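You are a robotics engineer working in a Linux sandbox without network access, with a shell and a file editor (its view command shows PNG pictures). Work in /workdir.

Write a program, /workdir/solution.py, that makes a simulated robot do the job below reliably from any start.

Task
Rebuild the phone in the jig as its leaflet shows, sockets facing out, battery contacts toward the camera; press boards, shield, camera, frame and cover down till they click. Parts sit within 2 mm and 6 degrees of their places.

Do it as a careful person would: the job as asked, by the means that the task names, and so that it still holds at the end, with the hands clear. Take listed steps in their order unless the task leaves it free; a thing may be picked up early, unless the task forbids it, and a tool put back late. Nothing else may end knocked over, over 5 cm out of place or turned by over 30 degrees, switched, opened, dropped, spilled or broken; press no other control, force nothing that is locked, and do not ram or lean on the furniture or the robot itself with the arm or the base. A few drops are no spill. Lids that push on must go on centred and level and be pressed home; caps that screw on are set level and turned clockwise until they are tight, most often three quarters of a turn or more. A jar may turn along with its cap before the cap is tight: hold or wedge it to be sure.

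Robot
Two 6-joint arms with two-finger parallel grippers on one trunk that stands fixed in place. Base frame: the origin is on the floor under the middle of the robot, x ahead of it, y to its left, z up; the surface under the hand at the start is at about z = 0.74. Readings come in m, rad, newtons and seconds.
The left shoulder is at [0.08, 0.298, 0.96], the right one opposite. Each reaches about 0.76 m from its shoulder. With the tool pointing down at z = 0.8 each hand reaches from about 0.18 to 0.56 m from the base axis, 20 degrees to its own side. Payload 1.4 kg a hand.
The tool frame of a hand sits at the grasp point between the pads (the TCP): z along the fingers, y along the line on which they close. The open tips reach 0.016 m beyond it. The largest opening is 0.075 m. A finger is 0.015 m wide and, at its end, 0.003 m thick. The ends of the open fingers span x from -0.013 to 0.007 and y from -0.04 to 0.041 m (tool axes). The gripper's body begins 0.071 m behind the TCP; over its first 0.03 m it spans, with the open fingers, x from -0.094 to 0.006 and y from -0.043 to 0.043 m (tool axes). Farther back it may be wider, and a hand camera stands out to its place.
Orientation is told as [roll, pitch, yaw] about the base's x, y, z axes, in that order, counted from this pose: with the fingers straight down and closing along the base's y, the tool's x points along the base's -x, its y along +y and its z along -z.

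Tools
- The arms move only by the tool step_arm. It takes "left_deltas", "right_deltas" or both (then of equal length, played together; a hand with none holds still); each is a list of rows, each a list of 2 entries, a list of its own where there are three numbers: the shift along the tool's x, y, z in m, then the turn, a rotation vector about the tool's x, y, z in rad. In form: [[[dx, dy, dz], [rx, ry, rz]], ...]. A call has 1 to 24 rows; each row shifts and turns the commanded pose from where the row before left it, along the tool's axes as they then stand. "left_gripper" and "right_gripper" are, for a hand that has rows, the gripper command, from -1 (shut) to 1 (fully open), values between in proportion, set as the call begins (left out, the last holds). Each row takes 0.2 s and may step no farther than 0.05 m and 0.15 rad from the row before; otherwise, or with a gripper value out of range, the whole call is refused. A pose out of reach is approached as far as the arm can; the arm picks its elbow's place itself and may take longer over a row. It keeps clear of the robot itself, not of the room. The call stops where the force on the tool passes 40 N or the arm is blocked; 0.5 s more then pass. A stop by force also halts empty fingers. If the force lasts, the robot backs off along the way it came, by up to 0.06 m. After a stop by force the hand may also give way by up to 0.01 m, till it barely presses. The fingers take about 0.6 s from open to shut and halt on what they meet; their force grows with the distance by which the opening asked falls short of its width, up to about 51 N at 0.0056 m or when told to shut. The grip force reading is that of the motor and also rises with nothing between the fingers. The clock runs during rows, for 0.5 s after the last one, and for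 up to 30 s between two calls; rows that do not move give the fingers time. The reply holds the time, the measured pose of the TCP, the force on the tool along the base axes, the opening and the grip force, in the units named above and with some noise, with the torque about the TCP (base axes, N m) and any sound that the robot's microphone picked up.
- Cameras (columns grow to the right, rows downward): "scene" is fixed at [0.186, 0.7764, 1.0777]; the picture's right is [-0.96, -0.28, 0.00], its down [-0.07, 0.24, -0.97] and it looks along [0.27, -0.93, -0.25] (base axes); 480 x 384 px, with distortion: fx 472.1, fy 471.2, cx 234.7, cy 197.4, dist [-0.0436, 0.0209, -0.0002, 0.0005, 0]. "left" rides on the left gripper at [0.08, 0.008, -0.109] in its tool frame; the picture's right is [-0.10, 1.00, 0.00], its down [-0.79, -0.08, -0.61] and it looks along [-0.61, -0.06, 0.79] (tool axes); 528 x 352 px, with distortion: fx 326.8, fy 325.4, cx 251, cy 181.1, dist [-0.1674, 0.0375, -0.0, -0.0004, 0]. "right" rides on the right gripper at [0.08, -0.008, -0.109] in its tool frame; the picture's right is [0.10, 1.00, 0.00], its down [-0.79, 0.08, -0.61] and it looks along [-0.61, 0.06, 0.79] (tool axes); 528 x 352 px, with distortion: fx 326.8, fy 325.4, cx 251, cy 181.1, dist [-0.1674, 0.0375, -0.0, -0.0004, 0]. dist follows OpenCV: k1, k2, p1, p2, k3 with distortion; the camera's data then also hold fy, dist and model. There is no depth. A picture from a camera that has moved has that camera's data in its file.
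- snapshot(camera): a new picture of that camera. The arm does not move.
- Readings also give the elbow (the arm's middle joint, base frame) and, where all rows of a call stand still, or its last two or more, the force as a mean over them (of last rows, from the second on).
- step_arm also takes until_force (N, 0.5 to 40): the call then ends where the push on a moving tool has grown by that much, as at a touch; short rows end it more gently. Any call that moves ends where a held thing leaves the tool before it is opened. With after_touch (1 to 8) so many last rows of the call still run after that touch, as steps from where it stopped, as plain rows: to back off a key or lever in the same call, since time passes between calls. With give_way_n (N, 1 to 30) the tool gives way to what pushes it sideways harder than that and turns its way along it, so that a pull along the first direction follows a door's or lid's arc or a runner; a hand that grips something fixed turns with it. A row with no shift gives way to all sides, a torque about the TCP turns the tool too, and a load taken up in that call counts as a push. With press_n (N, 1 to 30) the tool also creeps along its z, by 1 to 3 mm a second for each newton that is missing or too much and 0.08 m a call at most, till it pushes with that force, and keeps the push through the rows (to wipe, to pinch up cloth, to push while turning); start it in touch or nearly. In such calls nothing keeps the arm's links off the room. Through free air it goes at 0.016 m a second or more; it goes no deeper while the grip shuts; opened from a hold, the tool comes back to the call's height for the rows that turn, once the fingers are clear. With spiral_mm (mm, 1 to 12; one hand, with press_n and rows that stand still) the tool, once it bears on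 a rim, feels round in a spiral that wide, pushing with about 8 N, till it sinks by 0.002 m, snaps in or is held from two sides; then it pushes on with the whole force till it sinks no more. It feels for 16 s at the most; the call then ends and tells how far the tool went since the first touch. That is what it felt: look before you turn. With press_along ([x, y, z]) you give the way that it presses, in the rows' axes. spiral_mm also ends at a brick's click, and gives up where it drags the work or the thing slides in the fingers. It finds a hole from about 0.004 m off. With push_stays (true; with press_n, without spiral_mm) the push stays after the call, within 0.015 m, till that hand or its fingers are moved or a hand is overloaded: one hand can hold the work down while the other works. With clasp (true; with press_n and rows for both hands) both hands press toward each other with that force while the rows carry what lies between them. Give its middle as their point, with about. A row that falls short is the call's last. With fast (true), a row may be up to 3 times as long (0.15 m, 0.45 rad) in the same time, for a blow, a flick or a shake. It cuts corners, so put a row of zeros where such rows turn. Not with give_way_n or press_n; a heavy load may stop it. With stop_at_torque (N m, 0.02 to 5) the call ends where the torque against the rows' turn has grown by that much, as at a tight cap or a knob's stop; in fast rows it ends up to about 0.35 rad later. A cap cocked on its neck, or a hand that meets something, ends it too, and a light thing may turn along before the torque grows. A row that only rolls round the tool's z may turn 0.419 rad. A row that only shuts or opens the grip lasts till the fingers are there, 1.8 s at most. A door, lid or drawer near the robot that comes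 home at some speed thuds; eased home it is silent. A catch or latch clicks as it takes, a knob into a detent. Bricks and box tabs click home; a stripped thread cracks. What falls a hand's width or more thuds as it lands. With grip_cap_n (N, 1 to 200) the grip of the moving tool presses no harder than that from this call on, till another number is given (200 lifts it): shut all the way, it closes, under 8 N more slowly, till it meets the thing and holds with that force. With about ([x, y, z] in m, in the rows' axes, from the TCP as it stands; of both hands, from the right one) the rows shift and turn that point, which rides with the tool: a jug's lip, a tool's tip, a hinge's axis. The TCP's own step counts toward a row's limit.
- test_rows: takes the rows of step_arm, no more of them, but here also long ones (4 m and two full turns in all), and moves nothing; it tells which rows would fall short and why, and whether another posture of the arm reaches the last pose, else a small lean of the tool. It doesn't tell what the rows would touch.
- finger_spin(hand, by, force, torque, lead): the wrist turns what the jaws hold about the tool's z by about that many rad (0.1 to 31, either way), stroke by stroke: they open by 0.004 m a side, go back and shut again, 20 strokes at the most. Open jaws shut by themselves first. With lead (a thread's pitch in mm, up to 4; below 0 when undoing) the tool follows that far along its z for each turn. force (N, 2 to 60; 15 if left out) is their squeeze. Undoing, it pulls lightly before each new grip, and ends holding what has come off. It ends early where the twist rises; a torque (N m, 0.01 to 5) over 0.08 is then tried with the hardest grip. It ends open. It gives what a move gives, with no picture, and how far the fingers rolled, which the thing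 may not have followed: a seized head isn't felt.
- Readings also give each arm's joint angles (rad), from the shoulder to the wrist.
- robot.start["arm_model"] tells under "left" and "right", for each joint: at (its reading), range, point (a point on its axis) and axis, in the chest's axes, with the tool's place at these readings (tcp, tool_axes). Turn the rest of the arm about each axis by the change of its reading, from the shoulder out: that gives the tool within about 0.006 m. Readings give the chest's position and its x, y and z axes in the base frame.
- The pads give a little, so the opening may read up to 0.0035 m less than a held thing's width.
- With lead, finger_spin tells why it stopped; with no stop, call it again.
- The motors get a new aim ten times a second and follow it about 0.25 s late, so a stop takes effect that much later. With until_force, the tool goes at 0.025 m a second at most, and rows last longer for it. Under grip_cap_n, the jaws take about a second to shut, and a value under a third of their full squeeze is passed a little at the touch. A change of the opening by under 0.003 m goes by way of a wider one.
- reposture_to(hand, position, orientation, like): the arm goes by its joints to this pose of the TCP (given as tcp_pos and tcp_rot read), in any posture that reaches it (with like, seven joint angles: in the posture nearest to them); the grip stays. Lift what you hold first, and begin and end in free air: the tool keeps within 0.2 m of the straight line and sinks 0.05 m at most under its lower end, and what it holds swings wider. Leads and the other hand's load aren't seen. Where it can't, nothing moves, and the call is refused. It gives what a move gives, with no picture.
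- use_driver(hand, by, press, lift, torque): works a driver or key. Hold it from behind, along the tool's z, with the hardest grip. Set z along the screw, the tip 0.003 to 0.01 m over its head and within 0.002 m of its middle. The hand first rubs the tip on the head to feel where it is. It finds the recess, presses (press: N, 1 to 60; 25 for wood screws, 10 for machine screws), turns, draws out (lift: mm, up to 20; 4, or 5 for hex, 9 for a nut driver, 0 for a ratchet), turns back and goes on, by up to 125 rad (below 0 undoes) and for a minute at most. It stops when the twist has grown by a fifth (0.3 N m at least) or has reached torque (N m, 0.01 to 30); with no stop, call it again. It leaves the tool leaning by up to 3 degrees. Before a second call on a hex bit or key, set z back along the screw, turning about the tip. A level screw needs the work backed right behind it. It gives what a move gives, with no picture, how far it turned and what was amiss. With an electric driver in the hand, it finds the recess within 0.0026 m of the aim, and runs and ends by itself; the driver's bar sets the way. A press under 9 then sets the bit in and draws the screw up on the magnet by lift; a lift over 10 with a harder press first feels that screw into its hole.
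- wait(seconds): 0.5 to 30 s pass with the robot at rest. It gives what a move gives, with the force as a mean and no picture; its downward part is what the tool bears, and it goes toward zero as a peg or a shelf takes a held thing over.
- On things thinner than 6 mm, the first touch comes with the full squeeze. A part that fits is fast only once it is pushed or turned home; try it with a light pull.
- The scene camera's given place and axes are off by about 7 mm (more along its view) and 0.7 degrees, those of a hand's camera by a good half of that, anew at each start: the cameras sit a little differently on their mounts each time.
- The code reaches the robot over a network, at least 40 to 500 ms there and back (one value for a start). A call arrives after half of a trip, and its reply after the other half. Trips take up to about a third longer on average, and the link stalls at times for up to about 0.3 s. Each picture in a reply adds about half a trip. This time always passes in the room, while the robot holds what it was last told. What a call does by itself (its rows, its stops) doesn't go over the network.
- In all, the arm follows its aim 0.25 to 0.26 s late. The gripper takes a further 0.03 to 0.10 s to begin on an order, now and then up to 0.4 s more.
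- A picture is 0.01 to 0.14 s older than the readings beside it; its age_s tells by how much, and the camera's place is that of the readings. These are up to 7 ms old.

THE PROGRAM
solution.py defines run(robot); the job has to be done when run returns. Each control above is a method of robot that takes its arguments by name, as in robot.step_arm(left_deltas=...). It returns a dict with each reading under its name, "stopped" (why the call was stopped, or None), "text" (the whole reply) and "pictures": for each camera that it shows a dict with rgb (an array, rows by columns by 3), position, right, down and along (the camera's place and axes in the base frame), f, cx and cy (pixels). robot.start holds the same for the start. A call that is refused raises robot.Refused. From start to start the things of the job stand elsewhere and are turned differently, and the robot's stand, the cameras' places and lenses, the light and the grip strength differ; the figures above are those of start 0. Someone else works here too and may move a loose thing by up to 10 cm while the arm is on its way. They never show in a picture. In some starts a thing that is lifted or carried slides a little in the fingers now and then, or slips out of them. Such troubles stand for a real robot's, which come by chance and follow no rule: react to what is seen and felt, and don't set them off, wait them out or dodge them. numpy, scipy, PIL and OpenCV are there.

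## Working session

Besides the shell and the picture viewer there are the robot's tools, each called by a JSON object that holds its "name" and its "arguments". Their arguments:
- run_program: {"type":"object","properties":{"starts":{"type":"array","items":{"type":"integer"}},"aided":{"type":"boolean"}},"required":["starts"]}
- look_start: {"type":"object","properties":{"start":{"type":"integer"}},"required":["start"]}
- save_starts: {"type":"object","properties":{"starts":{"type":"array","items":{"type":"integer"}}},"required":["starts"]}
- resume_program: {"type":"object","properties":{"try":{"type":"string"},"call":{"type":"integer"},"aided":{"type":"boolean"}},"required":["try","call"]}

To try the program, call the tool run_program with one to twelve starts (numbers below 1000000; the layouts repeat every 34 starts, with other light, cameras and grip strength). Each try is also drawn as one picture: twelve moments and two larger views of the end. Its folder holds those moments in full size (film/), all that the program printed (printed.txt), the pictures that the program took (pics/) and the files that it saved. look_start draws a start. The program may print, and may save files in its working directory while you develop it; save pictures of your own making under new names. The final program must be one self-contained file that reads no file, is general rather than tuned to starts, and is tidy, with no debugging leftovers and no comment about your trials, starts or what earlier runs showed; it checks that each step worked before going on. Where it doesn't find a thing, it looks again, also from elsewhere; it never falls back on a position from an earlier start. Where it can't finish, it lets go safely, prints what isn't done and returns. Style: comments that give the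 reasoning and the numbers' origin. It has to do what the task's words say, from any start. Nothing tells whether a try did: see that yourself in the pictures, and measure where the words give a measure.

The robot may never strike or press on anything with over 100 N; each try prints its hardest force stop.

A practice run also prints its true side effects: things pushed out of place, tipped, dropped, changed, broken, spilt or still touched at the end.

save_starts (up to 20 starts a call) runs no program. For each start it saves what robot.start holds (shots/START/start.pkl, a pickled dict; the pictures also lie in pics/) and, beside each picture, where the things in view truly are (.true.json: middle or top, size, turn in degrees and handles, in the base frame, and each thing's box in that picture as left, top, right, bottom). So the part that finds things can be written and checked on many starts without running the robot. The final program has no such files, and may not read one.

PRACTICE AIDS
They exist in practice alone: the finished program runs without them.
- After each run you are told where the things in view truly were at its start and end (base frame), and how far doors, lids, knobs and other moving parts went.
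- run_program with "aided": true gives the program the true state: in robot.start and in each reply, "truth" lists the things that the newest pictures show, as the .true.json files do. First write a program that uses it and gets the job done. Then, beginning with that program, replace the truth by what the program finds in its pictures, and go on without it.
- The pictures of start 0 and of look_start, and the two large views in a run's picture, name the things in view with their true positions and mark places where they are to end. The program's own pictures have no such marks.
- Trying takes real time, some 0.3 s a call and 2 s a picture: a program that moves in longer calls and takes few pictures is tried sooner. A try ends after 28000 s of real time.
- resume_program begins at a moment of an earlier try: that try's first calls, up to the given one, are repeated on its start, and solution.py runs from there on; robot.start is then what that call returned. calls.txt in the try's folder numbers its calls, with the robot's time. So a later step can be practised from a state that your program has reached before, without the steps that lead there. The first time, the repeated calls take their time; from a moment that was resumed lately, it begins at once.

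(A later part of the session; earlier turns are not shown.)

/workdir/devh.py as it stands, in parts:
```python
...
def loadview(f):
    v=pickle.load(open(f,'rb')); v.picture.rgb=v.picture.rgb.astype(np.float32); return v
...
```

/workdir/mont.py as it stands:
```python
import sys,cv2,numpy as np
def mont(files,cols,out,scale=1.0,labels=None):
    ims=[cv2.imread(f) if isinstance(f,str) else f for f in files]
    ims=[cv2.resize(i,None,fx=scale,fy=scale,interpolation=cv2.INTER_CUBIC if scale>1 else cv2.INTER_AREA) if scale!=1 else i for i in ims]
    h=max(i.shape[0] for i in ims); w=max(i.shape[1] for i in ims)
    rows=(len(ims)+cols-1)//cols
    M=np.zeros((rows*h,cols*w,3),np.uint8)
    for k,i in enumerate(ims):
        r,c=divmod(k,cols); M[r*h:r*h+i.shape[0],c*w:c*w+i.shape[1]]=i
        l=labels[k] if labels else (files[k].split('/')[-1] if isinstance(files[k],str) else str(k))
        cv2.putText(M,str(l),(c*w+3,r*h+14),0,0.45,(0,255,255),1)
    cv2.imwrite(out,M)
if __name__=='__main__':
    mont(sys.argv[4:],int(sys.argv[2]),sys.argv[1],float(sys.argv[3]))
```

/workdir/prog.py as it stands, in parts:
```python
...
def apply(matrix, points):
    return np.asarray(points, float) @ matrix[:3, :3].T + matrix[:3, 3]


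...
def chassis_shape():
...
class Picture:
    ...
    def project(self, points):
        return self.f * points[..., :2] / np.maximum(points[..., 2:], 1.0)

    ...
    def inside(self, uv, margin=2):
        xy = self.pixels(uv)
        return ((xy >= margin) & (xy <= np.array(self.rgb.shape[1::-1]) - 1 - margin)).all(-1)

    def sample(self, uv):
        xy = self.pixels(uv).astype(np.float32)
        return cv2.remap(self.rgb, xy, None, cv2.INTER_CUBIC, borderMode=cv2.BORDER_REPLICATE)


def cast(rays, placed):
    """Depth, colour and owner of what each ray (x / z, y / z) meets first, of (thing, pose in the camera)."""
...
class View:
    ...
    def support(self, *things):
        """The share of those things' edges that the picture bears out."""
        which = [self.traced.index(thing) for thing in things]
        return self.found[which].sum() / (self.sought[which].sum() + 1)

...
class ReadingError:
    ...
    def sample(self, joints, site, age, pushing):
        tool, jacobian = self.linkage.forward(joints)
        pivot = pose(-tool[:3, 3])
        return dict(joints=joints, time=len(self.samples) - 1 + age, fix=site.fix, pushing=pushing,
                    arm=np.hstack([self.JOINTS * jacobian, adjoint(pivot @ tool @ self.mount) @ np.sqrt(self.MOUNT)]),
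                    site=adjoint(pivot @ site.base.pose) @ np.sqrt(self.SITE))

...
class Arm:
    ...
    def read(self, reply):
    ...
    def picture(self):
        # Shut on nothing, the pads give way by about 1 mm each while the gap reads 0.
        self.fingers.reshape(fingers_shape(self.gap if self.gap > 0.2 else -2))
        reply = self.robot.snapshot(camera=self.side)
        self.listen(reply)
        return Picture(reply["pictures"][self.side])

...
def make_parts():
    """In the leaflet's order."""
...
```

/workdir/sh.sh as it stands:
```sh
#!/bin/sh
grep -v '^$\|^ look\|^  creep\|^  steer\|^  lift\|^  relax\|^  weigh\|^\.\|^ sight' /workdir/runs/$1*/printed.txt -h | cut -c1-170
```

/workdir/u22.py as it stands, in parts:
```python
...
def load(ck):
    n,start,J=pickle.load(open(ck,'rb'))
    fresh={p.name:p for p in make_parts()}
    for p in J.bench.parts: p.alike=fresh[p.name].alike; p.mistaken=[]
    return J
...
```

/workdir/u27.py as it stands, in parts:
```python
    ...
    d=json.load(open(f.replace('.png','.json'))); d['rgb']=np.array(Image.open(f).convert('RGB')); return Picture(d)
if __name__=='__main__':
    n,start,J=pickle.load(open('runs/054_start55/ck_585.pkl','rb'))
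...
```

```bash
cd /workdir; python3 g2.py shield 2>&1 | tail -30 | cut -c1-200; echo; cat g2.py | head -40; ls runs | tail -30
```

```text
034_start35 34 l 30 28.1 (-0.1 -0.2  0.6) 0.79 | 19.8 ( 0.0 -0.8  1.1) 0.74 OK
038_start47 41 r 45 27.8 ( 0.6  0.7  0.8) 0.67 | 19.8 ( 0.1 -0.5  0.7) 0.54 OK
039_start3 41 l 50 27.8 (-1.0  1.1  0.9) 0.54 | 19.3 ( 0.2  0.3  0.8) 0.29 OK
040_start36 311 l 25 28.8 (-0.0 -0.5  0.4) 0.57 | 19.6 (-0.4  2.2  1.0) 0.42 OK
043_start38 38 r 45 28.4 (-0.0  0.1  1.1) 0.53 | 19.5 ( 0.2 -2.0  1.5) 0.48 OK
043_start55 79 l 45 27.8 (-0.5 -0.7  1.5) 0.70 | 19.7 ( 0.0 -1.5  1.4) 0.72 OK
052_start38 38 r 45 28.4 (-0.0 -1.0  1.3) 0.49 | 19.8 (-0.2 -1.1  1.2) 0.47 OK
055_start49 39 l 30 28.3 (-1.0 -0.7  1.3) 0.68 | 19.8 (-0.2 -0.6  1.1) 0.67 OK
055_start64 44 l 30 28.1 (-0.3 -0.2  1.3) 0.65 | 19.8 (-0.1 -0.5  1.6) 0.70 OK
055_start64 77 l 30 24.2 (-0.4  0.7  1.6) 0.50 | 19.3 (-0.5  0.6  1.3) 0.45 OK
055_start64 285 l 30 24.6 (-0.4 -1.1  1.4) 0.51 | 19.8 (-0.4  1.5  2.4) 0.73 FAIL no good hold of the shield
055_start64 319 l 30 24.6 (-0.6 -0.0  1.6) 0.58 | 19.8 ( 0.8  1.5  2.0) 0.65 OK
055_start64 472 l 30 24.6 ( 0.3  1.2  2.0) 0.46 | 17.7 (-0.0  1.4  2.2) 0.38 FAIL no good hold of the shield
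055_start64 498 l 30 24.6 (-0.3 -1.3  1.2) 0.58 | 19.8 (-0.3  1.4  2.2) 0.70 FAIL no good hold of the shield
055_start64 525 l 30 23.7 (-0.4  0.0  2.0) 0.59 | 19.8 (-0.3  1.7  1.9) 0.74 OK
055_start64 557 l 30 27.8 ( 0.7 -0.1  1.2) 0.49 | 19.6 ( 0.5  0.2  1.2) 0.57 OK
055_start64 679 l 30 24.2 ( 0.3  0.7  1.7) 0.75 | 19.6 (-0.1  0.5  0.9) 0.65 OK
057_start78 43 l 25 28.7 (-0.7  0.3  1.4) 0.72 | 19.8 (-0.1 -1.4 -0.2) 0.78 FAIL no good hold of the shield
057_start78 61 l 25 27.8 (-0.1  0.1  1.7) 0.69 | 17.8 (-0.6  1.0  1.6) 0.13 FAIL no good hold of the shield
057_start78 90 l 25 28.3 ( 1.1  1.2  1.6) 0.24 | 28.3 ( 1.1  1.3  1.6) 0.23 FAIL RECOVER[109] 28.29999999999999
057_start79 45 l 50 28.2 ( 0.1 -0.4  1.6) 0.59 | 19.8 ( 0.3 -0.6  1.6) 0.72 OK
057_start80 56 r 40 28.2 ( 1.2  0.8  1.7) 0.64 | 19.5 ( 0.2 -2.4  1.3) 0.46 OK
057_start82 54 l 45 28.8 ( 1.3 -0.6  1.7) 0.48 | 19.5 ( 0.1 -0.4  1.1) 0.33 OK
057_start82 101 l 45 28.5 (-0.1 -0.1  1.9) 0.44 | 19.8 (-0.0 -0.1  1.5) 0.32 OK
057_start84 52 l 35 28.5 ( 1.5  0.3  1.9) 0.73 | 17.8 ( 0.9 -4.2  2.4) 0.39 FAIL no good hold of the shield
057_start84 96 l 35 28.5 (-0.1 -0.4 10.2) 0.15 | 28.5 (-0.0 -0.3 10.2) 0.16 FAIL RECOVER[103] 28.5
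057_start85 39 l 25 28.6 (-0.3 -0.4  1.5) 0.68 | 17.5 ( 0.9 -0.9  1.5) 0.25 FAIL no good hold of the shield
057_start85 70 l 25 28.6 (-0.3  1.2  1.7) 0.52 | 17.5 (-0.4  0.8  1.6) 0.43 FAIL RECOVER[85] 28.6
057_start85 101 l 25 23.9 ( 0.6  0.1  1.6) 0.33 | 16.9 ( 0.0  0.2  0.2) 0.52 FAIL RECOVER[121] 23.90000000000000

import sys,glob,re
from devh import *
name=sys.argv[1]
for d in sorted(glob.glob('runs/0[345]*')):
    fs=sorted(glob.glob(d+'/z/*.pkl'),key=lambda f:int(f.split('/')[-1][:-4]))
    try: L=open(d+'/printed.txt').read().split('\n')
    except: continue
    cur=None; looks=[]
    for l in L:
        m=re.match(r'pick\[(\d+)\] (.*) (left|right) (-?\d+) (\d+)',l)
        if m: cur=m.groups(); looks=[]; continue
        m=re.match(r' look\[(\d+)\]',l)
        if m: looks.append(int(m.group(1)))
        if cur and (l.startswith('picked') or 'no good hold' in l or 'left the tool' in l or l.startswith('RECOVER')):
            if cur[1].startswith(name) and len(looks)>=3:
                out=[]
                for n in looks[-2:]:
                    try:
                        v=loadview(f'{d}/z/{n:03d}.pkl'); P={t.name:(t,at) for t,at in v.placed}
                        F,fa=P['fingers']; gap=2*np.abs(F.solids[0].corners[:,1]).min(); t,at=P[cur[1]]
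                        out.append('%4.1f (%4.1f %4.1f %4.1f) %.2f'%(gap,*apply(inverse(at)@fa,TIP),v.support(t)))
                    except Exception as e: out.append('?')
                print(d[5:],cur[0],cur[2][0],cur[4],' | '.join(out),'OK' if l.startswith('picked') else 'FAIL '+l.strip()[:30])
            cur=None
042_start3
043_start38
043_start55
044_start38
045_start38
046_start38
047_start38
048_start38
049_start38
050_start38
051_start38
052_start38
053_start55
054_start55
055_start49
055_start64
056_start64
057_start78
057_start79
057_start80
057_start82
057_start84
057_start85
058_start55
058_start79
058_start80
058_start85
059_start55
059_start80
059_start85
```

```bash
cd /workdir; grep -v '^$' runs/059_start55/printed.txt | cut -c1-200 | tail -22; ls runs/059_start55/z; cat zz2.py
```

```text
Gfree 14.7 by +4.3 dt 1.4 over -0.3 then -0.3 
 sight[32] left jig False 
 sight[32] left white board True (array([544., 220., 740.]), -82.0)
 sight[32] left grey board True (array([ 499., -121.,  740.]), -72.4)
 sight[35] right jig True (array([633.,  54., 764.]), -90.7)
 look[38] l 0.2s q0.65 d [10.6 -6.3 -4.2 -3.1  0.1 -2. ] whi0.70 log0.48 shi0.58 cam0.63 buz0.76 ear0.76 spe0.94 fin0.72
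  creep[40] (-0.9 2.3 4.8) (-0.3 0.6 0.6) rot [-0.4 -0.1  0.2]
 look[41] l 0.2s q0.46 d [ 2.1  0.5 -0.4 -0.2  0.  -0.3] whi0.37 log0.44 shi0.56 cam0.63 buz0.64 ear0.42 por0.42 spe0.74 fin0.69
  creep[44] (-0.4 2.8 7.2) (-0.2 -0.2 0.9) (0.5 -0.4 1.0) (0.4 -0.8 -0.5) rot [-1.2 -0.1 -0.3]
 look[45] l 0.3s q0.44 d [ 0.   0.1  0.3  0.  -0.  -0. ] whi0.40 log0.42 shi0.52 cam0.62 buz0.51 ear0.30 por0.42 spe0.54 fin0.68
 look[46] l 0.3s q0.43 d [-0.  0.  0. -0. -0. -0.] whi0.38 log0.42 shi0.51 cam0.61 buz0.55 ear0.27 por0.40 spe0.55 fin0.68
Traceback (most recent call last):
  File "/workdir/exp17.py", line 26, in main
    for _ in range(2): arm.creep(target(0),tips(),window); J.look_at(arm,p)
                                                           ~~~~~~~~~^^^^^^^
  File "/workdir/prog.py", line 1354, in look_at
    self.lose(part)
    ~~~~~~~~~^^^^^^
  File "/workdir/prog.py", line 1360, in lose
    raise Trouble(f"the {part.name} is not where it was")
prog.Trouble: the earphone socket is not where it was
END calls 46 real 87
038.pkl
041.pkl
045.pkl
046.pkl
"""zz2.py mode hx hy scale cols RUN:look ..."""
import sys,glob
from devh import *
from mont import mont
mode,hx,hy,sc,cols=sys.argv[1:6]
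ims=[]
for a in sys.argv[6:]:
    run,k,*name=a.split(':')
    ims.append(zoom(loadview(sorted(glob.glob(f'runs/*{run}/z/{int(k):03d}.pkl'))[-1]),name[0] if name else None,(int(hx),int(hy)),float(sc),mode))
mont(ims,int(cols),'v/m.png',1,sys.argv[6:])
```

```bash
cd /workdir; python3 zz2.py pdr 50 36 5 1 059_start55:41 059_start55:45 059_start55:46; grep -h "^\.push\|snap\|pop\|=====" runs/05[57]_start*/printed.txt | grep -v snapshot | awk '/=====/{printf "\n%s ", $2} /^\.push/{printf "%s ", $4} /snap/{printf "SNAP "} /pop/{printf "POP "}' | grep -v '^buzz\|^ear\|^spea\|^batt' | sort | cut -c1-150
```

```text
camera SNAP 
camera SNAP 
camera SNAP 
camera SNAP 
cover SNAP 
cover SNAP 1.5 
cover SNAP POP 3 5 8 11 POP 3 5 8 11 
frame 1.5 SNAP 3 
frame SNAP 
frame SNAP 1.5 POP 3 5 8 11 POP 3 5 8 11 POP 3 5 8 11 
logic SNAP 
logic SNAP 
logic SNAP 
logic SNAP 
logic SNAP 
logic SNAP 
logic SNAP 
logic SNAP 
port SNAP 
port SNAP 
port SNAP POP 3 5 8 11 POP SNAP 3 5 8 11 POP 3 POP 5 8 11 POP 3 5 8 11 POP 3 5 8 11 
shield 
shield 
shield 
shield 1.5 3 5 8 1.5 3 5 8 2.5 2.5 3 3.5 4.5 6 9 13 1.5 3 5 8 -0.] -0.2] -0.3] -0.3] -0.] -0.] -0.] -0.] 
shield SNAP 
shield SNAP 1.5 
shield SNAP 1.5 
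shield SNAP POP POP SNAP 3 
```

View /workdir/v/m.png

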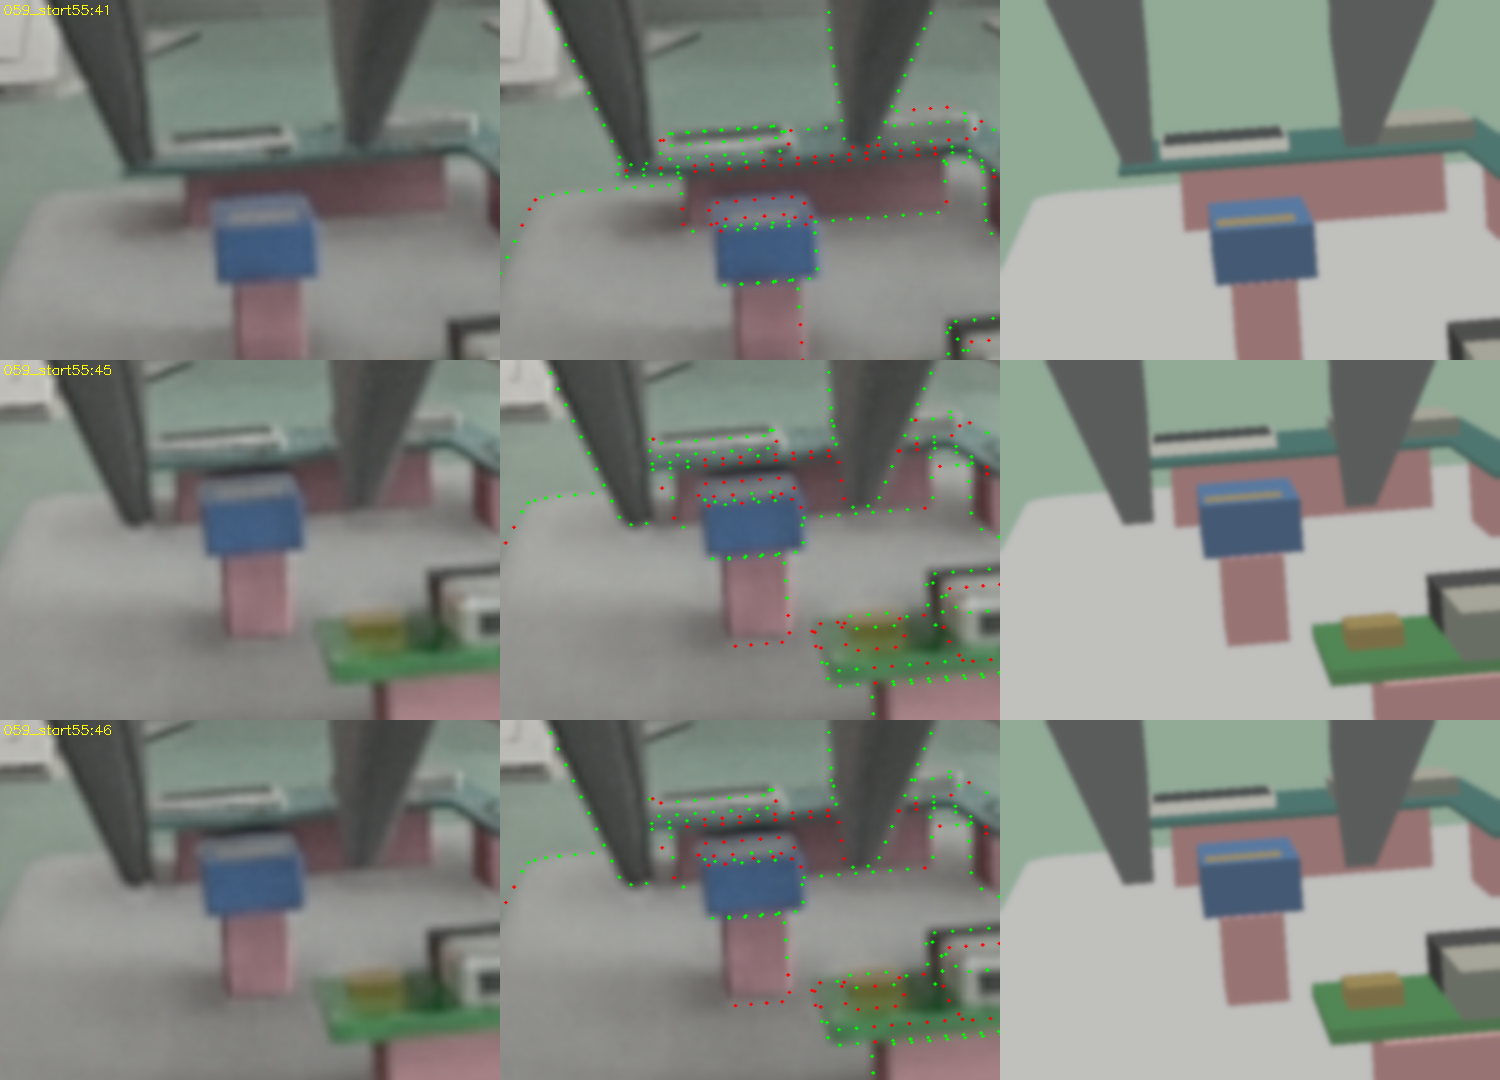

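```bash
cd /workdir; cat > pr1.py <<'EOF'
import sys,glob,re,collections
from devh import *
def presence(picture,placed,thing):
    at=dict((id(t),a) for t,a in placed)[id(thing)]
    uv=picture.project(apply(at,thing.corners))
    lo,hi=uv.min(0),uv.max(0); size=(hi-lo).max(); step=max(0.7,size/50); pad=4+0.15*size
    grid=np.stack(np.meshgrid(np.arange(lo[0]-pad,hi[0]+pad,step),np.arange(lo[1]-pad,hi[1]+pad,step)),-1)
    ins=picture.inside(grid)
    d,c1,own=cast(grid/picture.f,placed); c0=cast(grid/picture.f,[p for p in placed if p[0] is not thing])[1]
    idx=[i for i,p in enumerate(placed) if p[0] is thing][0]
    area=((own==idx)&ins).sum()*step**2
    if area<60: return None
    B=lambda c: cv2.GaussianBlur(c[...,:3].astype(np.float32),(0,0),1.1/step)
    a,b,p=B(c1),B(c0),picture.sample(grid)
    out=[]
    for f in (lambda x:x, np.sqrt, lambda x:np.log(x+15)):
        A,Bb,P=[f(np.maximum(x[ins],0)) for x in (a,b,p)]
        X=np.stack([(A-Bb).ravel(),Bb.ravel(),np.ones(A.size)],1)
        co=np.linalg.lstsq(X,P.ravel(),rcond=None)[0]
        cc=lambda x: np.corrcoef((x-x.mean(0)).ravel(),(P-P.mean(0)).ravel())[0,1]
        out+= [co[0],cc(A)-cc(Bb)]
    return area,out
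if __name__=='__main__':
    parts=make_parts(); res=[]
    for d in sorted(glob.glob('runs/05[2579]_*'))+sorted(glob.glob('runs/043_*')):
        fs=sorted(glob.glob(d+'/z/*.pkl'),key=lambda f:int(f.split('/')[-1][:-4]))
        lim={'057_start78':60,'057_start84':55,'057_start85':45,'057_start80':150,'057_start79':250,'057_start82':220,'055_start64':75}.get(d[5:],9999)
        for f in fs[::2]:
            n=int(f.split('/')[-1][:-4])
            if n>lim: break
            v=loadview(f)
            if not v.trusted: continue
            names={t.name:(t,at) for t,at in v.placed}
            for t,at in v.placed:
                if isinstance(t,Part):
                    r=presence(v.picture,v.placed,t)
                    if r: res.append((t.name,'held' if t.carried else 'seat' if 'jig' in names else 'post',1,d[5:],n,v.support(t),*r))
            for p in parts:
                if p.name in names: continue
                if 'jig' in names:
                    # absent only if not built in
                    ch=names['chassis'][0]; k=len(ch.solids)-len(chassis_shape()); built=[]; 
                    for q in parts:
                        if k>=len(q.solids): built.append(q.name); k-=len(q.solids)
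                        else: break
                    if p.name in built or len(built)<parts.index(p)-3: continue
                    at=names['chassis'][1]@p.seat; where='seat'
                else:
                    b='white board' if parts.index(p)<7 else 'grey board'
                    if b not in names: continue
                    at=names[b][1]@p.home; where='post'
                r=presence(v.picture,v.placed+[(p,at)],p)
                if r: res.append((p.name,where,0,d[5:],n,0,*r))
    pickle.dump(res,open('pr1.pkl','wb'))
    for p in parts:
        for where in ('post','seat','held'):
            for k in (1,0):
                X=np.array([r[7] for r in res if r[:3]==(p.name,where,k)])
                if len(X): print(f'{p.name[:7]:7} {where} {k} n={len(X):3d}',' | '.join('%5.2f %5.2f %5.2f'%tuple(np.percentile(X[:,j],[1,50,99])) for j in (0,1,2,3,4,5)))
EOF
time python3 pr1.py
```

```text
Traceback (most recent call last):
  File "/workdir/pr1.py", line 32, in <module>
    if not v.trusted: continue
           ^^^^^^^^^
AttributeError: 'View' object has no attribute 'trusted'

real	0m1.182s
user	0m0.637s
sys	0m0.123s
```

```bash
cd /workdir; sed -i "s/if not v.trusted: continue/if not getattr(v,'trusted',True): continue/" pr1.py; time python3 pr1.py
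```

```text
logic b post 1 n= 28  0.18  0.64  1.13 | -0.03  0.28  0.91 |  0.21  0.71  1.06 | -0.01  0.28  0.98 |  0.21  0.71  1.02 | -0.00  0.28  1.02
logic b post 0 n= 79 -0.25 -0.11  0.05 | -0.58 -0.24 -0.03 | -0.23 -0.09  0.03 | -0.61 -0.25 -0.03 | -0.23 -0.08  0.02 | -0.64 -0.25 -0.03
logic b seat 1 n= 10  0.79  1.07  1.51 |  0.03  0.04  0.07 |  0.89  1.04  1.31 |  0.04  0.05  0.07 |  0.94  1.06  1.20 |  0.04  0.05  0.07
logic b held 1 n= 21  0.57  0.99  1.69 |  0.01  0.05  0.20 |  0.73  1.00  1.41 |  0.02  0.06  0.21 |  0.80  0.98  1.25 |  0.03  0.07  0.21
shield  post 1 n= 53 -0.13  0.35  0.90 | -0.10 -0.00  0.23 | -0.13  0.32  0.87 | -0.10 -0.01  0.21 | -0.14  0.28  0.89 | -0.10 -0.02  0.20
shield  post 0 n= 52 -0.26 -0.02  0.19 | -0.21 -0.10 -0.02 | -0.28 -0.00  0.18 | -0.22 -0.10 -0.02 | -0.30  0.01  0.20 | -0.22 -0.10 -0.01
shield  seat 1 n=  7  0.75  0.97  1.14 |  0.25  0.31  0.62 |  0.90  0.99  1.10 |  0.22  0.27  0.52 |  0.90  1.05  1.13 |  0.20  0.26  0.46
shield  seat 0 n= 29 -3.32  0.05  0.71 | -0.40 -0.24  0.00 | -3.93  0.05  0.79 | -0.34 -0.20  0.00 | -4.33  0.08  0.83 | -0.30 -0.17  0.01
shield  held 1 n= 27  0.41  0.97  1.13 | -0.09  0.22  0.72 |  0.39  1.04  1.23 | -0.09  0.24  0.66 |  0.36  1.08  1.37 | -0.09  0.24  0.62
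camera  post 1 n= 60  0.22  0.56  1.14 |   nan   nan   nan |  0.29  0.62  1.05 |  0.02  0.45  0.95 |  0.35  0.65  1.00 |  0.03  0.48  0.95
camera  post 0 n= 30 -0.07 -0.01  0.11 | -0.68 -0.49 -0.07 | -0.06 -0.01  0.09 | -0.69 -0.52 -0.06 | -0.06 -0.01  0.09 | -0.71 -0.54 -0.05
camera  seat 1 n=  6  0.86  1.02  1.31 |  0.08  0.12  0.18 |  1.00  1.08  1.23 |  0.10  0.13  0.19 |  1.04  1.12  1.19 |  0.11  0.14  0.20
camera  seat 0 n= 65 -0.77 -0.09  0.94 | -0.27 -0.11  0.03 | -0.58 -0.07  0.84 | -0.30 -0.11  0.02 | -0.48 -0.06  0.78 | -0.31 -0.12  0.01
camera  held 1 n= 11  0.54  1.05  1.56 |  0.10  0.21  0.48 |  0.74  1.16  1.51 |  0.10  0.21  0.50 |  0.80  1.20  1.50 |  0.11  0.21  0.52
buzzer  post 1 n= 70  0.22  0.72  1.23 |   nan   nan   nan |  0.30  0.74  1.03 |  0.03  0.41  0.96 |  0.36  0.75  1.03 | -0.01  0.42  0.95
buzzer  post 0 n= 15 -0.04  0.00  0.10 | -0.66 -0.54 -0.14 | -0.03  0.00  0.08 | -0.70 -0.56 -0.15 | -0.03 -0.00  0.07 | -0.73 -0.58 -0.15
buzzer  seat 1 n= 34 -0.08  0.74  1.39 | -0.09  0.02  0.18 | -0.09  0.57  1.37 | -0.10 -0.01  0.18 | -0.09  0.48  1.37 | -0.11 -0.03  0.18
buzzer  seat 0 n= 82 -0.68 -0.14  0.53 | -0.21 -0.10 -0.01 | -0.58 -0.19  0.39 | -0.24 -0.12 -0.03 | -0.55 -0.22  0.31 | -0.25 -0.13 -0.04
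buzzer  held 1 n= 12  0.69  0.94  1.49 |  0.07  0.19  0.26 |  0.70  1.12  1.38 |  0.07  0.17  0.26 |  0.71  1.20  1.33 |  0.06  0.16  0.26
earphon post 1 n= 66  0.31  0.72  1.31 |   nan   nan   nan |  0.38  0.74  1.15 |  0.18  0.59  0.98 |  0.42  0.76  1.04 |  0.19  0.62  0.98
earphon post 0 n=  6 -0.03  0.01  0.04 | -0.55 -0.48 -0.18 | -0.03  0.00  0.03 | -0.58 -0.52 -0.19 | -0.02 -0.00  0.03 | -0.61 -0.55 -0.19
earphon seat 1 n=  3  0.74  0.83  1.03 |  0.06  0.08  0.15 |  1.01  1.06  1.14 |  0.09  0.10  0.17 |  1.18  1.21  1.21 |  0.11  0.12  0.18
earphon seat 0 n= 94 -1.05 -0.12  0.17 | -0.23 -0.09 -0.02 | -0.82 -0.12  0.27 | -0.25 -0.10 -0.02 | -0.68 -0.12  0.28 | -0.26 -0.12 -0.02
earphon held 1 n= 33  0.09  0.87  1.67 | -0.04  0.19  0.30 |  0.14  0.88  1.50 | -0.05  0.16  0.30 |  0.18  0.90  1.43 | -0.05  0.14  0.29
port bo post 1 n= 54  0.46  0.73  1.13 |  0.34  0.56  0.98 |  0.55  0.80  1.10 |  0.35  0.61  0.98 |  0.60  0.84  1.10 |  0.35  0.65  0.98
port bo post 0 n=  4 -0.04 -0.02  0.03 | -0.56 -0.46 -0.43 | -0.03 -0.01  0.02 | -0.57 -0.48 -0.45 | -0.03 -0.01  0.02 | -0.59 -0.49 -0.46
port bo seat 1 n=  2  0.79  0.92  1.05 |  0.08  0.10  0.12 |  1.01  1.04  1.07 |  0.09  0.11  0.13 |  1.08  1.11  1.14 |  0.10  0.12  0.13
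port bo seat 0 n= 39 -0.14 -0.12  0.25 | -0.19 -0.12 -0.00 | -0.22 -0.18  0.18 | -0.21 -0.15 -0.00 | -0.28 -0.22  0.14 | -0.23 -0.16 -0.01
port bo held 1 n=  4  0.77  0.98  1.24 |  0.16  0.19  0.22 |  0.97  1.10  1.36 |  0.18  0.20  0.23 |  1.09  1.19  1.44 |  0.18  0.21  0.24
speaker post 1 n= 56  0.57  0.77  1.20 |   nan   nan   nan |  0.68  0.80  1.08 |  0.35  0.63  0.93 |  0.71  0.83  1.01 |  0.38  0.66  0.95
speaker seat 1 n=  2  0.96  1.14  1.32 |  0.18  0.21  0.25 |  1.12  1.22  1.32 |  0.19  0.22  0.24 |  1.22  1.28  1.33 |  0.20  0.22  0.24
speaker seat 0 n= 34 -0.15 -0.07  0.11 | -0.19 -0.12 -0.07 | -0.19 -0.08  0.16 | -0.21 -0.13 -0.07 | -0.21 -0.08  0.20 | -0.21 -0.13 -0.06
speaker held 1 n=  6  0.47  0.72  0.99 |  0.12  0.15  0.18 |  0.69  0.86  0.98 |  0.14  0.15  0.18 |  0.82  0.94  1.03 |  0.14  0.16  0.19
frame   post 1 n=  4  0.88  1.13  1.20 |  0.17  0.45  0.69 |  1.07  1.32  1.33 |  0.17  0.40  0.60 |  1.24  1.46  1.53 |  0.16  0.35  0.53
frame   post 0 n= 12 -0.33  0.11  0.20 | -0.18 -0.06 -0.02 | -0.30  0.12  0.25 | -0.14 -0.04 -0.01 | -0.27  0.12  0.29 | -0.11 -0.03 -0.01
frame   seat 1 n=  2  0.75  0.89  1.03 |  0.51  0.68  0.86 |  0.82  0.93  1.05 |  0.51  0.67  0.83 |  0.87  0.97  1.07 |  0.50  0.65  0.80
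frame   seat 0 n= 45 -0.24 -0.05  0.10 | -0.65 -0.50 -0.33 | -0.21 -0.03  0.11 | -0.66 -0.46 -0.30 | -0.21 -0.01  0.15 | -0.67 -0.44 -0.28
frame   held 1 n=  9  0.40  0.58  0.88 |  0.08  0.37  0.43 |  0.52  0.73  0.97 |  0.12  0.36  0.46 |  0.62  0.83  1.04 |  0.14  0.35  0.48
battery post 1 n= 10  0.50  0.60  0.70 |  0.09  0.75  1.02 |  0.51  0.68  0.79 |  0.11  0.75  1.04 |  0.51  0.74  0.86 |  0.12  0.75  1.04
battery post 0 n=  3 -0.13 -0.05 -0.04 | -1.01 -0.59 -0.48 | -0.12 -0.06 -0.04 | -0.98 -0.58 -0.50 | -0.12 -0.06 -0.04 | -0.95 -0.56 -0.50
battery seat 1 n=  2  0.75  0.85  0.94 |  0.23  0.33  0.42 |  0.86  0.90  0.93 |  0.25  0.37  0.48 |  0.92  0.93  0.95 |  0.26  0.39  0.52
battery seat 0 n= 28 -0.25  0.04  0.46 | -0.79 -0.42  0.07 | -0.22  0.04  0.47 | -0.76 -0.42  0.01 | -0.20  0.03  0.48 | -0.73 -0.42 -0.01
battery held 1 n=  6  0.55  0.60  0.68 |  0.22  0.32  0.43 |  0.59  0.67  0.73 |  0.24  0.32  0.47 |  0.62  0.70  0.84 |  0.22  0.31  0.50
cover   post 1 n= 16  0.56  0.74  0.87 | -0.05  0.18  0.44 |  0.49  0.74  0.90 | -0.06  0.17  0.50 |  0.45  0.73  0.96 | -0.07  0.16  0.54
cover   seat 1 n=  2  0.74  0.82  0.90 |  0.32  0.37  0.42 |  0.84  0.87  0.89 |  0.31  0.37  0.43 |  0.88  0.90  0.92 |  0.30  0.36  0.42
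cover   seat 0 n= 26 -0.16  0.03  0.27 | -0.77 -0.30 -0.00 | -0.13  0.02  0.27 | -0.76 -0.31 -0.03 | -0.11  0.02  0.27 | -0.75 -0.32 -0.05
cover   held 1 n=  7  0.47  0.72  0.77 |  0.13  0.31  0.51 |  0.59  0.69  0.82 |  0.09  0.33  0.53 |  0.60  0.70  0.89 |  0.06  0.34  0.53
numpy/lib/_function_base_impl.py:3065: RuntimeWarning: invalid value encountered in divide
  c /= stddev[:, None]
numpy/lib/_function_base_impl.py:3066: RuntimeWarning: invalid value encountered in divide
  c /= stddev[None, :]

real	1m55.242s
user	1m48.019s
sys	0m0.753s
```

```bash
cd /workdir; python3 - <<'EOF'
import pickle,numpy as np
res=pickle.load(open('pr1.pkl','rb'))
for r in res:
    if r[2]==1 and r[7][2]<0.45 and r[0]!='shield' or r[2]==0 and r[7][2]>0.3 and r[0] in('buzzer','earphone socket','speaker','battery'): print(r[0][:6],r[1],r[2],r[3],r[4],'sup %.2f area %d'%(r[5],r[6]),np.round(r[7][2:4],2))
EOF
```

```text
camera post 1 052_start38 54 sup 0.46 area 3809 [0.42 0.45]
buzzer post 1 052_start38 54 sup 0.51 area 2087 [0.33 0.5 ]
earpho held 1 052_start38 313 sup 0.22 area 430 [ 0.13 -0.05]
batter seat 0 055_start49 414 sup 0.00 area 1451 [ 0.49 -0.  ]
batter seat 0 055_start49 433 sup 0.00 area 2417 [ 0.33 -0.07]
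buzzer post 1 057_start78 16 sup 0.71 area 79 [ 0.25 -0.07]
logic  post 1 057_start82 24 sup 0.38 area 1630 [0.44 0.06]
camera post 1 057_start82 72 sup 0.46 area 2728 [0.43 0.34]
camera post 1 057_start82 96 sup 0.40 area 1052 [0.37 0.03]
camera post 1 057_start82 116 sup 0.35 area 1095 [0.32 0.01]
buzzer seat 0 057_start84 33 sup 0.00 area 76 [ 0.62 -0.  ]
camera post 1 059_start55 45 sup 0.62 area 530 [0.44 0.13]
earpho post 1 043_start38 16 sup 0.33 area 2585 [0.4  0.59]
buzzer post 1 043_start38 46 sup 0.55 area 2477 [0.44 0.55]
camera post 1 043_start38 62 sup 0.47 area 3970 [0.43 0.44]
buzzer post 1 043_start38 62 sup 0.51 area 2154 [0.33 0.5 ]
earpho held 1 043_start38 558 sup 0.04 area 430 [ 0.16 -0.04]
earpho held 1 043_start38 582 sup 0.55 area 298 [ 0.3 -0. ]
batter seat 0 043_start38 732 sup 0.00 area 2155 [ 0.41 -0.01]
batter seat 0 043_start38 754 sup 0.00 area 4057 [0.43 0.02]
batter seat 0 043_start38 770 sup 0.00 area 4838 [ 0.37 -0.01]
logic  post 1 043_start55 9 sup 0.25 area 4009 [ 0.13 -0.03]
logic  post 1 043_start55 14 sup 0.42 area 1894 [0.42 0.15]
camera post 1 043_start55 14 sup 0.46 area 2158 [0.42 0.33]
earpho post 1 043_start55 14 sup 0.43 area 1709 [0.38 0.6 ]
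camera post 1 043_start55 21 sup 0.42 area 1980 [0.43 0.32]
earpho post 1 043_start55 21 sup 0.38 area 1456 [0.39 0.47]
camera post 1 043_start55 90 sup 0.37 area 2992 [0.31 0.51]
camera post 1 043_start55 98 sup 0.40 area 2744 [0.29 0.36]
camera post 1 043_start55 100 sup 0.43 area 2742 [0.3  0.35]
buzzer seat 0 043_start55 113 sup 0.00 area 180 [ 0.34 -0.04]
earpho post 1 043_start55 208 sup 0.49 area 532 [0.36 0.1 ]
buzzer seat 1 043_start55 232 sup 0.27 area 401 [-0.03 -0.1 ]
buzzer seat 1 043_start55 236 sup 0.49 area 376 [-0.12 -0.08]
buzzer seat 1 043_start55 317 sup 0.46 area 415 [ 0.17 -0.1 ]
buzzer seat 1 043_start55 386 sup 0.51 area 351 [ 0.4  -0.03]
```

```bash
cd /workdir; python3 - <<'EOF'
import pickle,numpy as np
res=pickle.load(open('pr1.pkl','rb'))
for r in res:
    if r[:3]==('buzzer','seat',1): print(r[3],r[4],'sup %.2f area %d'%(r[5],r[6]),np.round(r[7][2:4],2))
EOF
python3 zz2.py pr 40 28 4 4 043_start55:232:buz 043_start55:236:buz 043_start55:317:buz 043_start55:386:buz; ./sh.sh 057_start80 | grep -n "INSPECT\|=====" | head -20
```

```text
052_start38 235 sup 0.58 area 343 [1.1  0.13]
052_start38 284 sup 0.78 area 322 [1.25 0.17]
052_start38 309 sup 0.76 area 322 [1.26 0.19]
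055_start49 224 sup 0.79 area 321 [1.29 0.14]
055_start49 273 sup 0.86 area 294 [1.41 0.16]
043_start38 359 sup 0.79 area 315 [1.29 0.13]
043_start38 396 sup 0.79 area 317 [1.2  0.17]
043_start38 444 sup 0.72 area 122 [1.1  0.09]
043_start38 517 sup 0.79 area 324 [1.2  0.17]
043_start55 232 sup 0.27 area 401 [-0.03 -0.1 ]
043_start55 236 sup 0.49 area 376 [-0.12 -0.08]
043_start55 253 sup 0.49 area 310 [ 0.51 -0.03]
043_start55 275 sup 0.48 area 308 [ 0.51 -0.02]
043_start55 285 sup 0.58 area 342 [ 0.56 -0.01]
043_start55 293 sup 0.54 area 327 [ 0.52 -0.02]
043_start55 308 sup 0.49 area 339 [ 0.58 -0.01]
043_start55 312 sup 0.56 area 343 [ 0.47 -0.03]
043_start55 317 sup 0.46 area 415 [ 0.17 -0.1 ]
043_start55 333 sup 0.62 area 342 [ 0.56 -0.02]
043_start55 341 sup 0.73 area 295 [0.72 0.  ]
043_start55 345 sup 0.60 area 297 [0.76 0.01]
043_start55 351 sup 0.57 area 294 [0.74 0.01]
043_start55 355 sup 0.68 area 278 [ 0.7  -0.01]
043_start55 359 sup 0.62 area 287 [ 0.7 -0. ]
043_start55 363 sup 0.66 area 282 [ 0.71 -0.  ]
043_start55 377 sup 0.62 area 315 [ 0.56 -0.03]
043_start55 386 sup 0.51 area 351 [ 0.4  -0.03]
043_start55 400 sup 0.52 area 331 [ 0.54 -0.03]
043_start55 404 sup 0.64 area 327 [ 0.57 -0.02]
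043_start55 408 sup 0.63 area 330 [ 0.51 -0.03]
043_start55 413 sup 0.64 area 331 [ 0.53 -0.02]
043_start55 417 sup 0.66 area 331 [ 0.55 -0.02]
043_start55 421 sup 0.65 area 329 [ 0.57 -0.02]
043_start55 425 sup 0.65 area 324 [ 0.67 -0.  ]
1:===== logic board
7:INSPECT[56] logic board [-0.2  0.1 -0.2 -0.5 -0.  -0. ] sd [0.2 0.3 0.2 0.2 0.2 0.2] True 0
10:===== shield
16:INSPECT[118] shield [-0.4  0.5 -0.4 -0.1  0.2 -0.2] sd [0.2 0.4 0.3 0.5 0.7 0.9] True 0
19:===== camera
25:INSPECT[191] camera [-0.3  0.5 -0.1  1.1  0.5  0.4] sd [0.2 0.4 0.3 1.2 1.3 1.4] True 0
28:===== buzzer
46:INSPECT[326] buzzer [-0.   0.1  0.   0.2 -0.  -0. ] sd [0.3 0.4 0.1 1.  1.  2. ] False 0
49:===== earphone socket
56:INSPECT[407] buzzer [-0.1 -0.1  0.   0.1  0.  -0. ] sd [0.3 0.4 0.1 1.  1.  2. ] False 0
61:INSPECT[496] earphone socket [ 0.2 -0.1 -0.   0.3  0.1  0.4] sd [0.2 0.3 0.1 0.7 0.9 1.3] False 0
65:===== port board
71:INSPECT[569] port board [ 0.   0.3  0.2  2.4 -0.6  0.3] sd [0.2 0.2 0.3 0.8 0.8 0.6] True 0
75:===== speaker
80:INSPECT[662] speaker [-0.1  0.  -0.  -0.3 -0.4  0.1] sd [0.2 0.2 0.1 0.7 0.8 1.1] False 0
84:===== frame
90:INSPECT[752] frame [-0.   0.1 -0.2 -0.2 -0.2 -0.2] sd [0.1 0.1 0.1 0.1 0.2 0.1] True 0
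94:===== battery
99:INSPECT[795] battery [ 0.1  0.3 -0.1  2.1 -1.  -0.8] sd [0.2 0.2 0.2 0.2 0.4 0.3] False 0
103:===== cover
```

View /workdir/v/m.png

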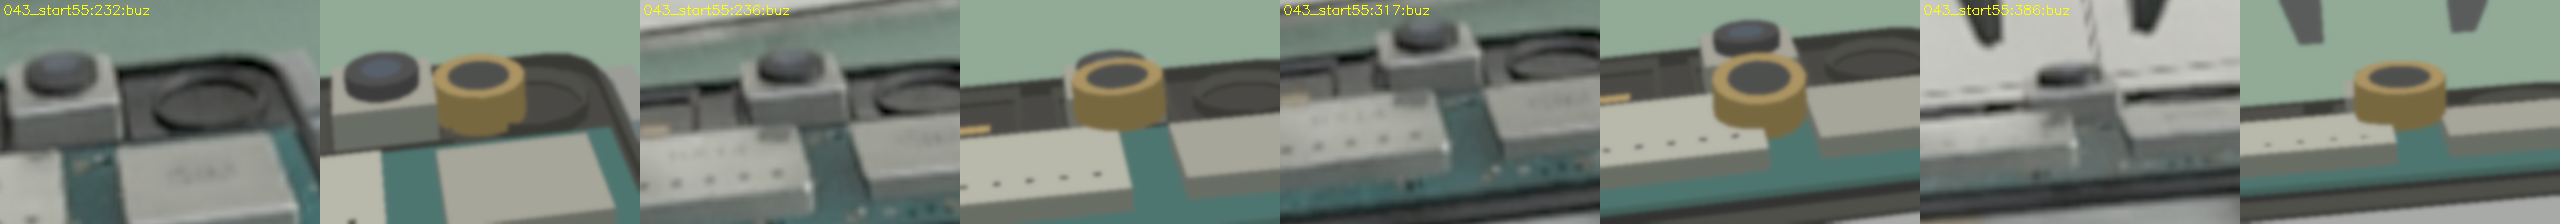

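```bash
cd /workdir; python3 - <<'EOF'
import glob,re,numpy as np
for d in sorted(glob.glob('runs/05[2578]_*')):
    try: L=open(d+'/printed.txt').read().split('\n')
    except: continue
    cur='';res={}
    for l in L:
        if l.startswith('====='): cur=l[6:10]
        if l.startswith('  steer'):
            for m in re.findall(r'\|(\S+) (\S+) (\S+)\)',l):
                f=np.array(m,float); r=res.setdefault(cur,[0,0,0]); res[cur]=np.maximum(r,np.abs(f))
    if res: print(d[5:],' '.join('%s(%.0f %.0f %.0f)'%(k,*v) for k,v in res.items()))
EOF
grep -h "^  relax" runs/05[57]_*/printed.txt | cut -c1-120 | head -50
```

```text
052_start38 shie(3 5 2) buzz(2 4 2) earp(4 8 4)
055_start49 logi(2 2 1) shie(2 5 2) came(3 5 2) buzz(4 8 2) earp(4 8 2) port(2 3 1) spea(4 7 2) fram(3 6 4) batt(3 7 2) cove(7 6 2)
055_start64 logi(2 5 2) shie(4 8 7)
057_start78 logi(3 5 1)
057_start79 logi(7 7 2) shie(7 9 4) came(3 5 3) buzz(5 8 3) earp(7 17 9)
057_start80 logi(3 4 2) shie(4 7 2) came(2 4 1) buzz(5 12 2) earp(4 8 6) port(3 6 2) spea(3 6 5) fram(5 9 5) batt(3 6 1) cove(5 10 2)
057_start82 logi(8 8 3) shie(5 6 1) came(4 7 2) buzz(4 8 3) earp(3 6 2) port(4 5 2) spea(3 6 5) fram(4 8 2) batt(2 4 2) cove(4 7 2)
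057_start84 logi(7 6 2)
057_start85 logi(2 3 2)
  relax[82] F2.6 (0.7 -0.1 0.8|-0.7)
  relax[141] F1.0 (1.2 -0.6 0.2|2.6) (1.3 -0.7 1.5|-0.8)
  relax[217] F1.2 (0.9 -0.3 0.4|0.0)
  relax[269] F5.1 (3.1 -0.7 3.1|-0.2)
  relax[295] F2.3 (0.1 -0.2 0.8|-0.3)
  relax[333] F1.2 (-0.0 -0.0 0.2|0.7)
  relax[378] F1.4 (0.2 -0.1 0.4|0.4)
  relax[461] F5.6 (1.0 -0.1 1.6|0.6)
  relax[510] F2.3 (1.2 -0.5 0.6|0.0)
  relax[615] F2.5 (1.3 0.6 1.8|1.8) (1.7 0.2 3.9|-2.4)
  relax[193] F6.2 (-0.2 -0.6 2.1|0.2)
  relax[276] F13.2 (-0.7 0.3 3.9|0.5)
  relax[428] F9.4 (2.1 -0.9 2.9|-0.4)
  relax[465] F12.2 (-0.2 0.6 4.1|1.5) (0.3 0.6 4.5|1.3) (2.1 1.3 7.2|-1.7)
  relax[635] F9.6 (2.1 -0.2 3.3|1.9) (1.6 0.9 4.2|-1.4)
  relax[672] F13.3 (1.5 0.7 4.2|-0.4)
  relax[37] F1.8 (0.8 0.2 0.9|-0.2)
  relax[113] F1.6 (-0.0 0.0 -0.0|3.1) (1.3 -0.2 2.3|-0.2)
  relax[143] F8.6 (10.9 5.0 10.7|0.3)
  relax[327] F4.9 (1.0 -0.3 5.4|-0.3)
  relax[407] F8.6 (51.4 -15.9 68.6|-1.0)
  relax[48] F2.4 (1.3 1.0 1.9|0.2)
  relax[183] F1.0 (0.4 -0.3 0.0|-0.1)
  relax[396] F6.3 (5.9 1.9 7.0|-1.2)
  relax[488] F4.6 (0.9 0.4 2.1|-0.5)
  relax[654] F4.1 (0.8 0.1 1.9|0.2)
  relax[745] F4.7 (0.4 0.2 1.3|-1.7)
  relax[849] F1.0 (-0.4 -0.4 -0.4|-0.1)
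  relax[143] F1.4 (0.2 -0.2 0.8|0.5)
  relax[215] F1.4 (0.3 0.3 0.5|1.2) (0.4 0.5 0.4|0.7)
  relax[278] F2.4 (0.8 -0.2 0.2|-0.2)
  relax[312] F13.4 (3.5 0.6 5.1|0.8)
  relax[339] F15.0 (2.9 0.5 3.7|0.4)
  relax[361] F12.2 (4.5 1.5 5.0|0.4)
  relax[389] F12.4 (3.6 1.5 4.2|1.1) (5.2 1.8 5.1|-1.5)
  relax[428] F5.7 (2.8 0.7 2.3|-0.1)
  relax[452] F2.4 (0.5 0.0 0.6|0.4)
  relax[482] F12.3 (3.5 0.9 3.8|1.0) (4.9 1.9 4.5|-1.5)
  relax[508] F8.7 (1.9 0.3 2.1|0.9)
  relax[545] F15.3 (4.7 -0.6 4.9|0.3)
  relax[562] F13.7 (6.1 2.3 7.3|-0.7)
  relax[595] F11.6 (4.8 2.4 3.4|0.8)
  relax[640] F2.2 (0.8 0.4 0.4|-0.2)
  relax[678] F10.6 (1.2 0.7 1.6|2.5) (3.1 1.9 3.0|-0.3)
  relax[715] F14.7 (5.9 2.1 5.2|0.5)
  relax[737] F13.2 (6.0 2.5 8.1|-0.7)
  relax[767] F10.5 (2.7 0.2 2.7|0.8)
  relax[789] F12.3 (1.4 0.8 2.0|1.6) (1.7 1.1 2.2|0.4)
  relax[945] F3.9 (0.6 0.2 0.6|1.3) (0.8 0.6 0.7|-1.1)
  relax[976] F12.0 (1.5 0.7 2.1|1.6) (3.0 1.6 3.0|-0.9)
```

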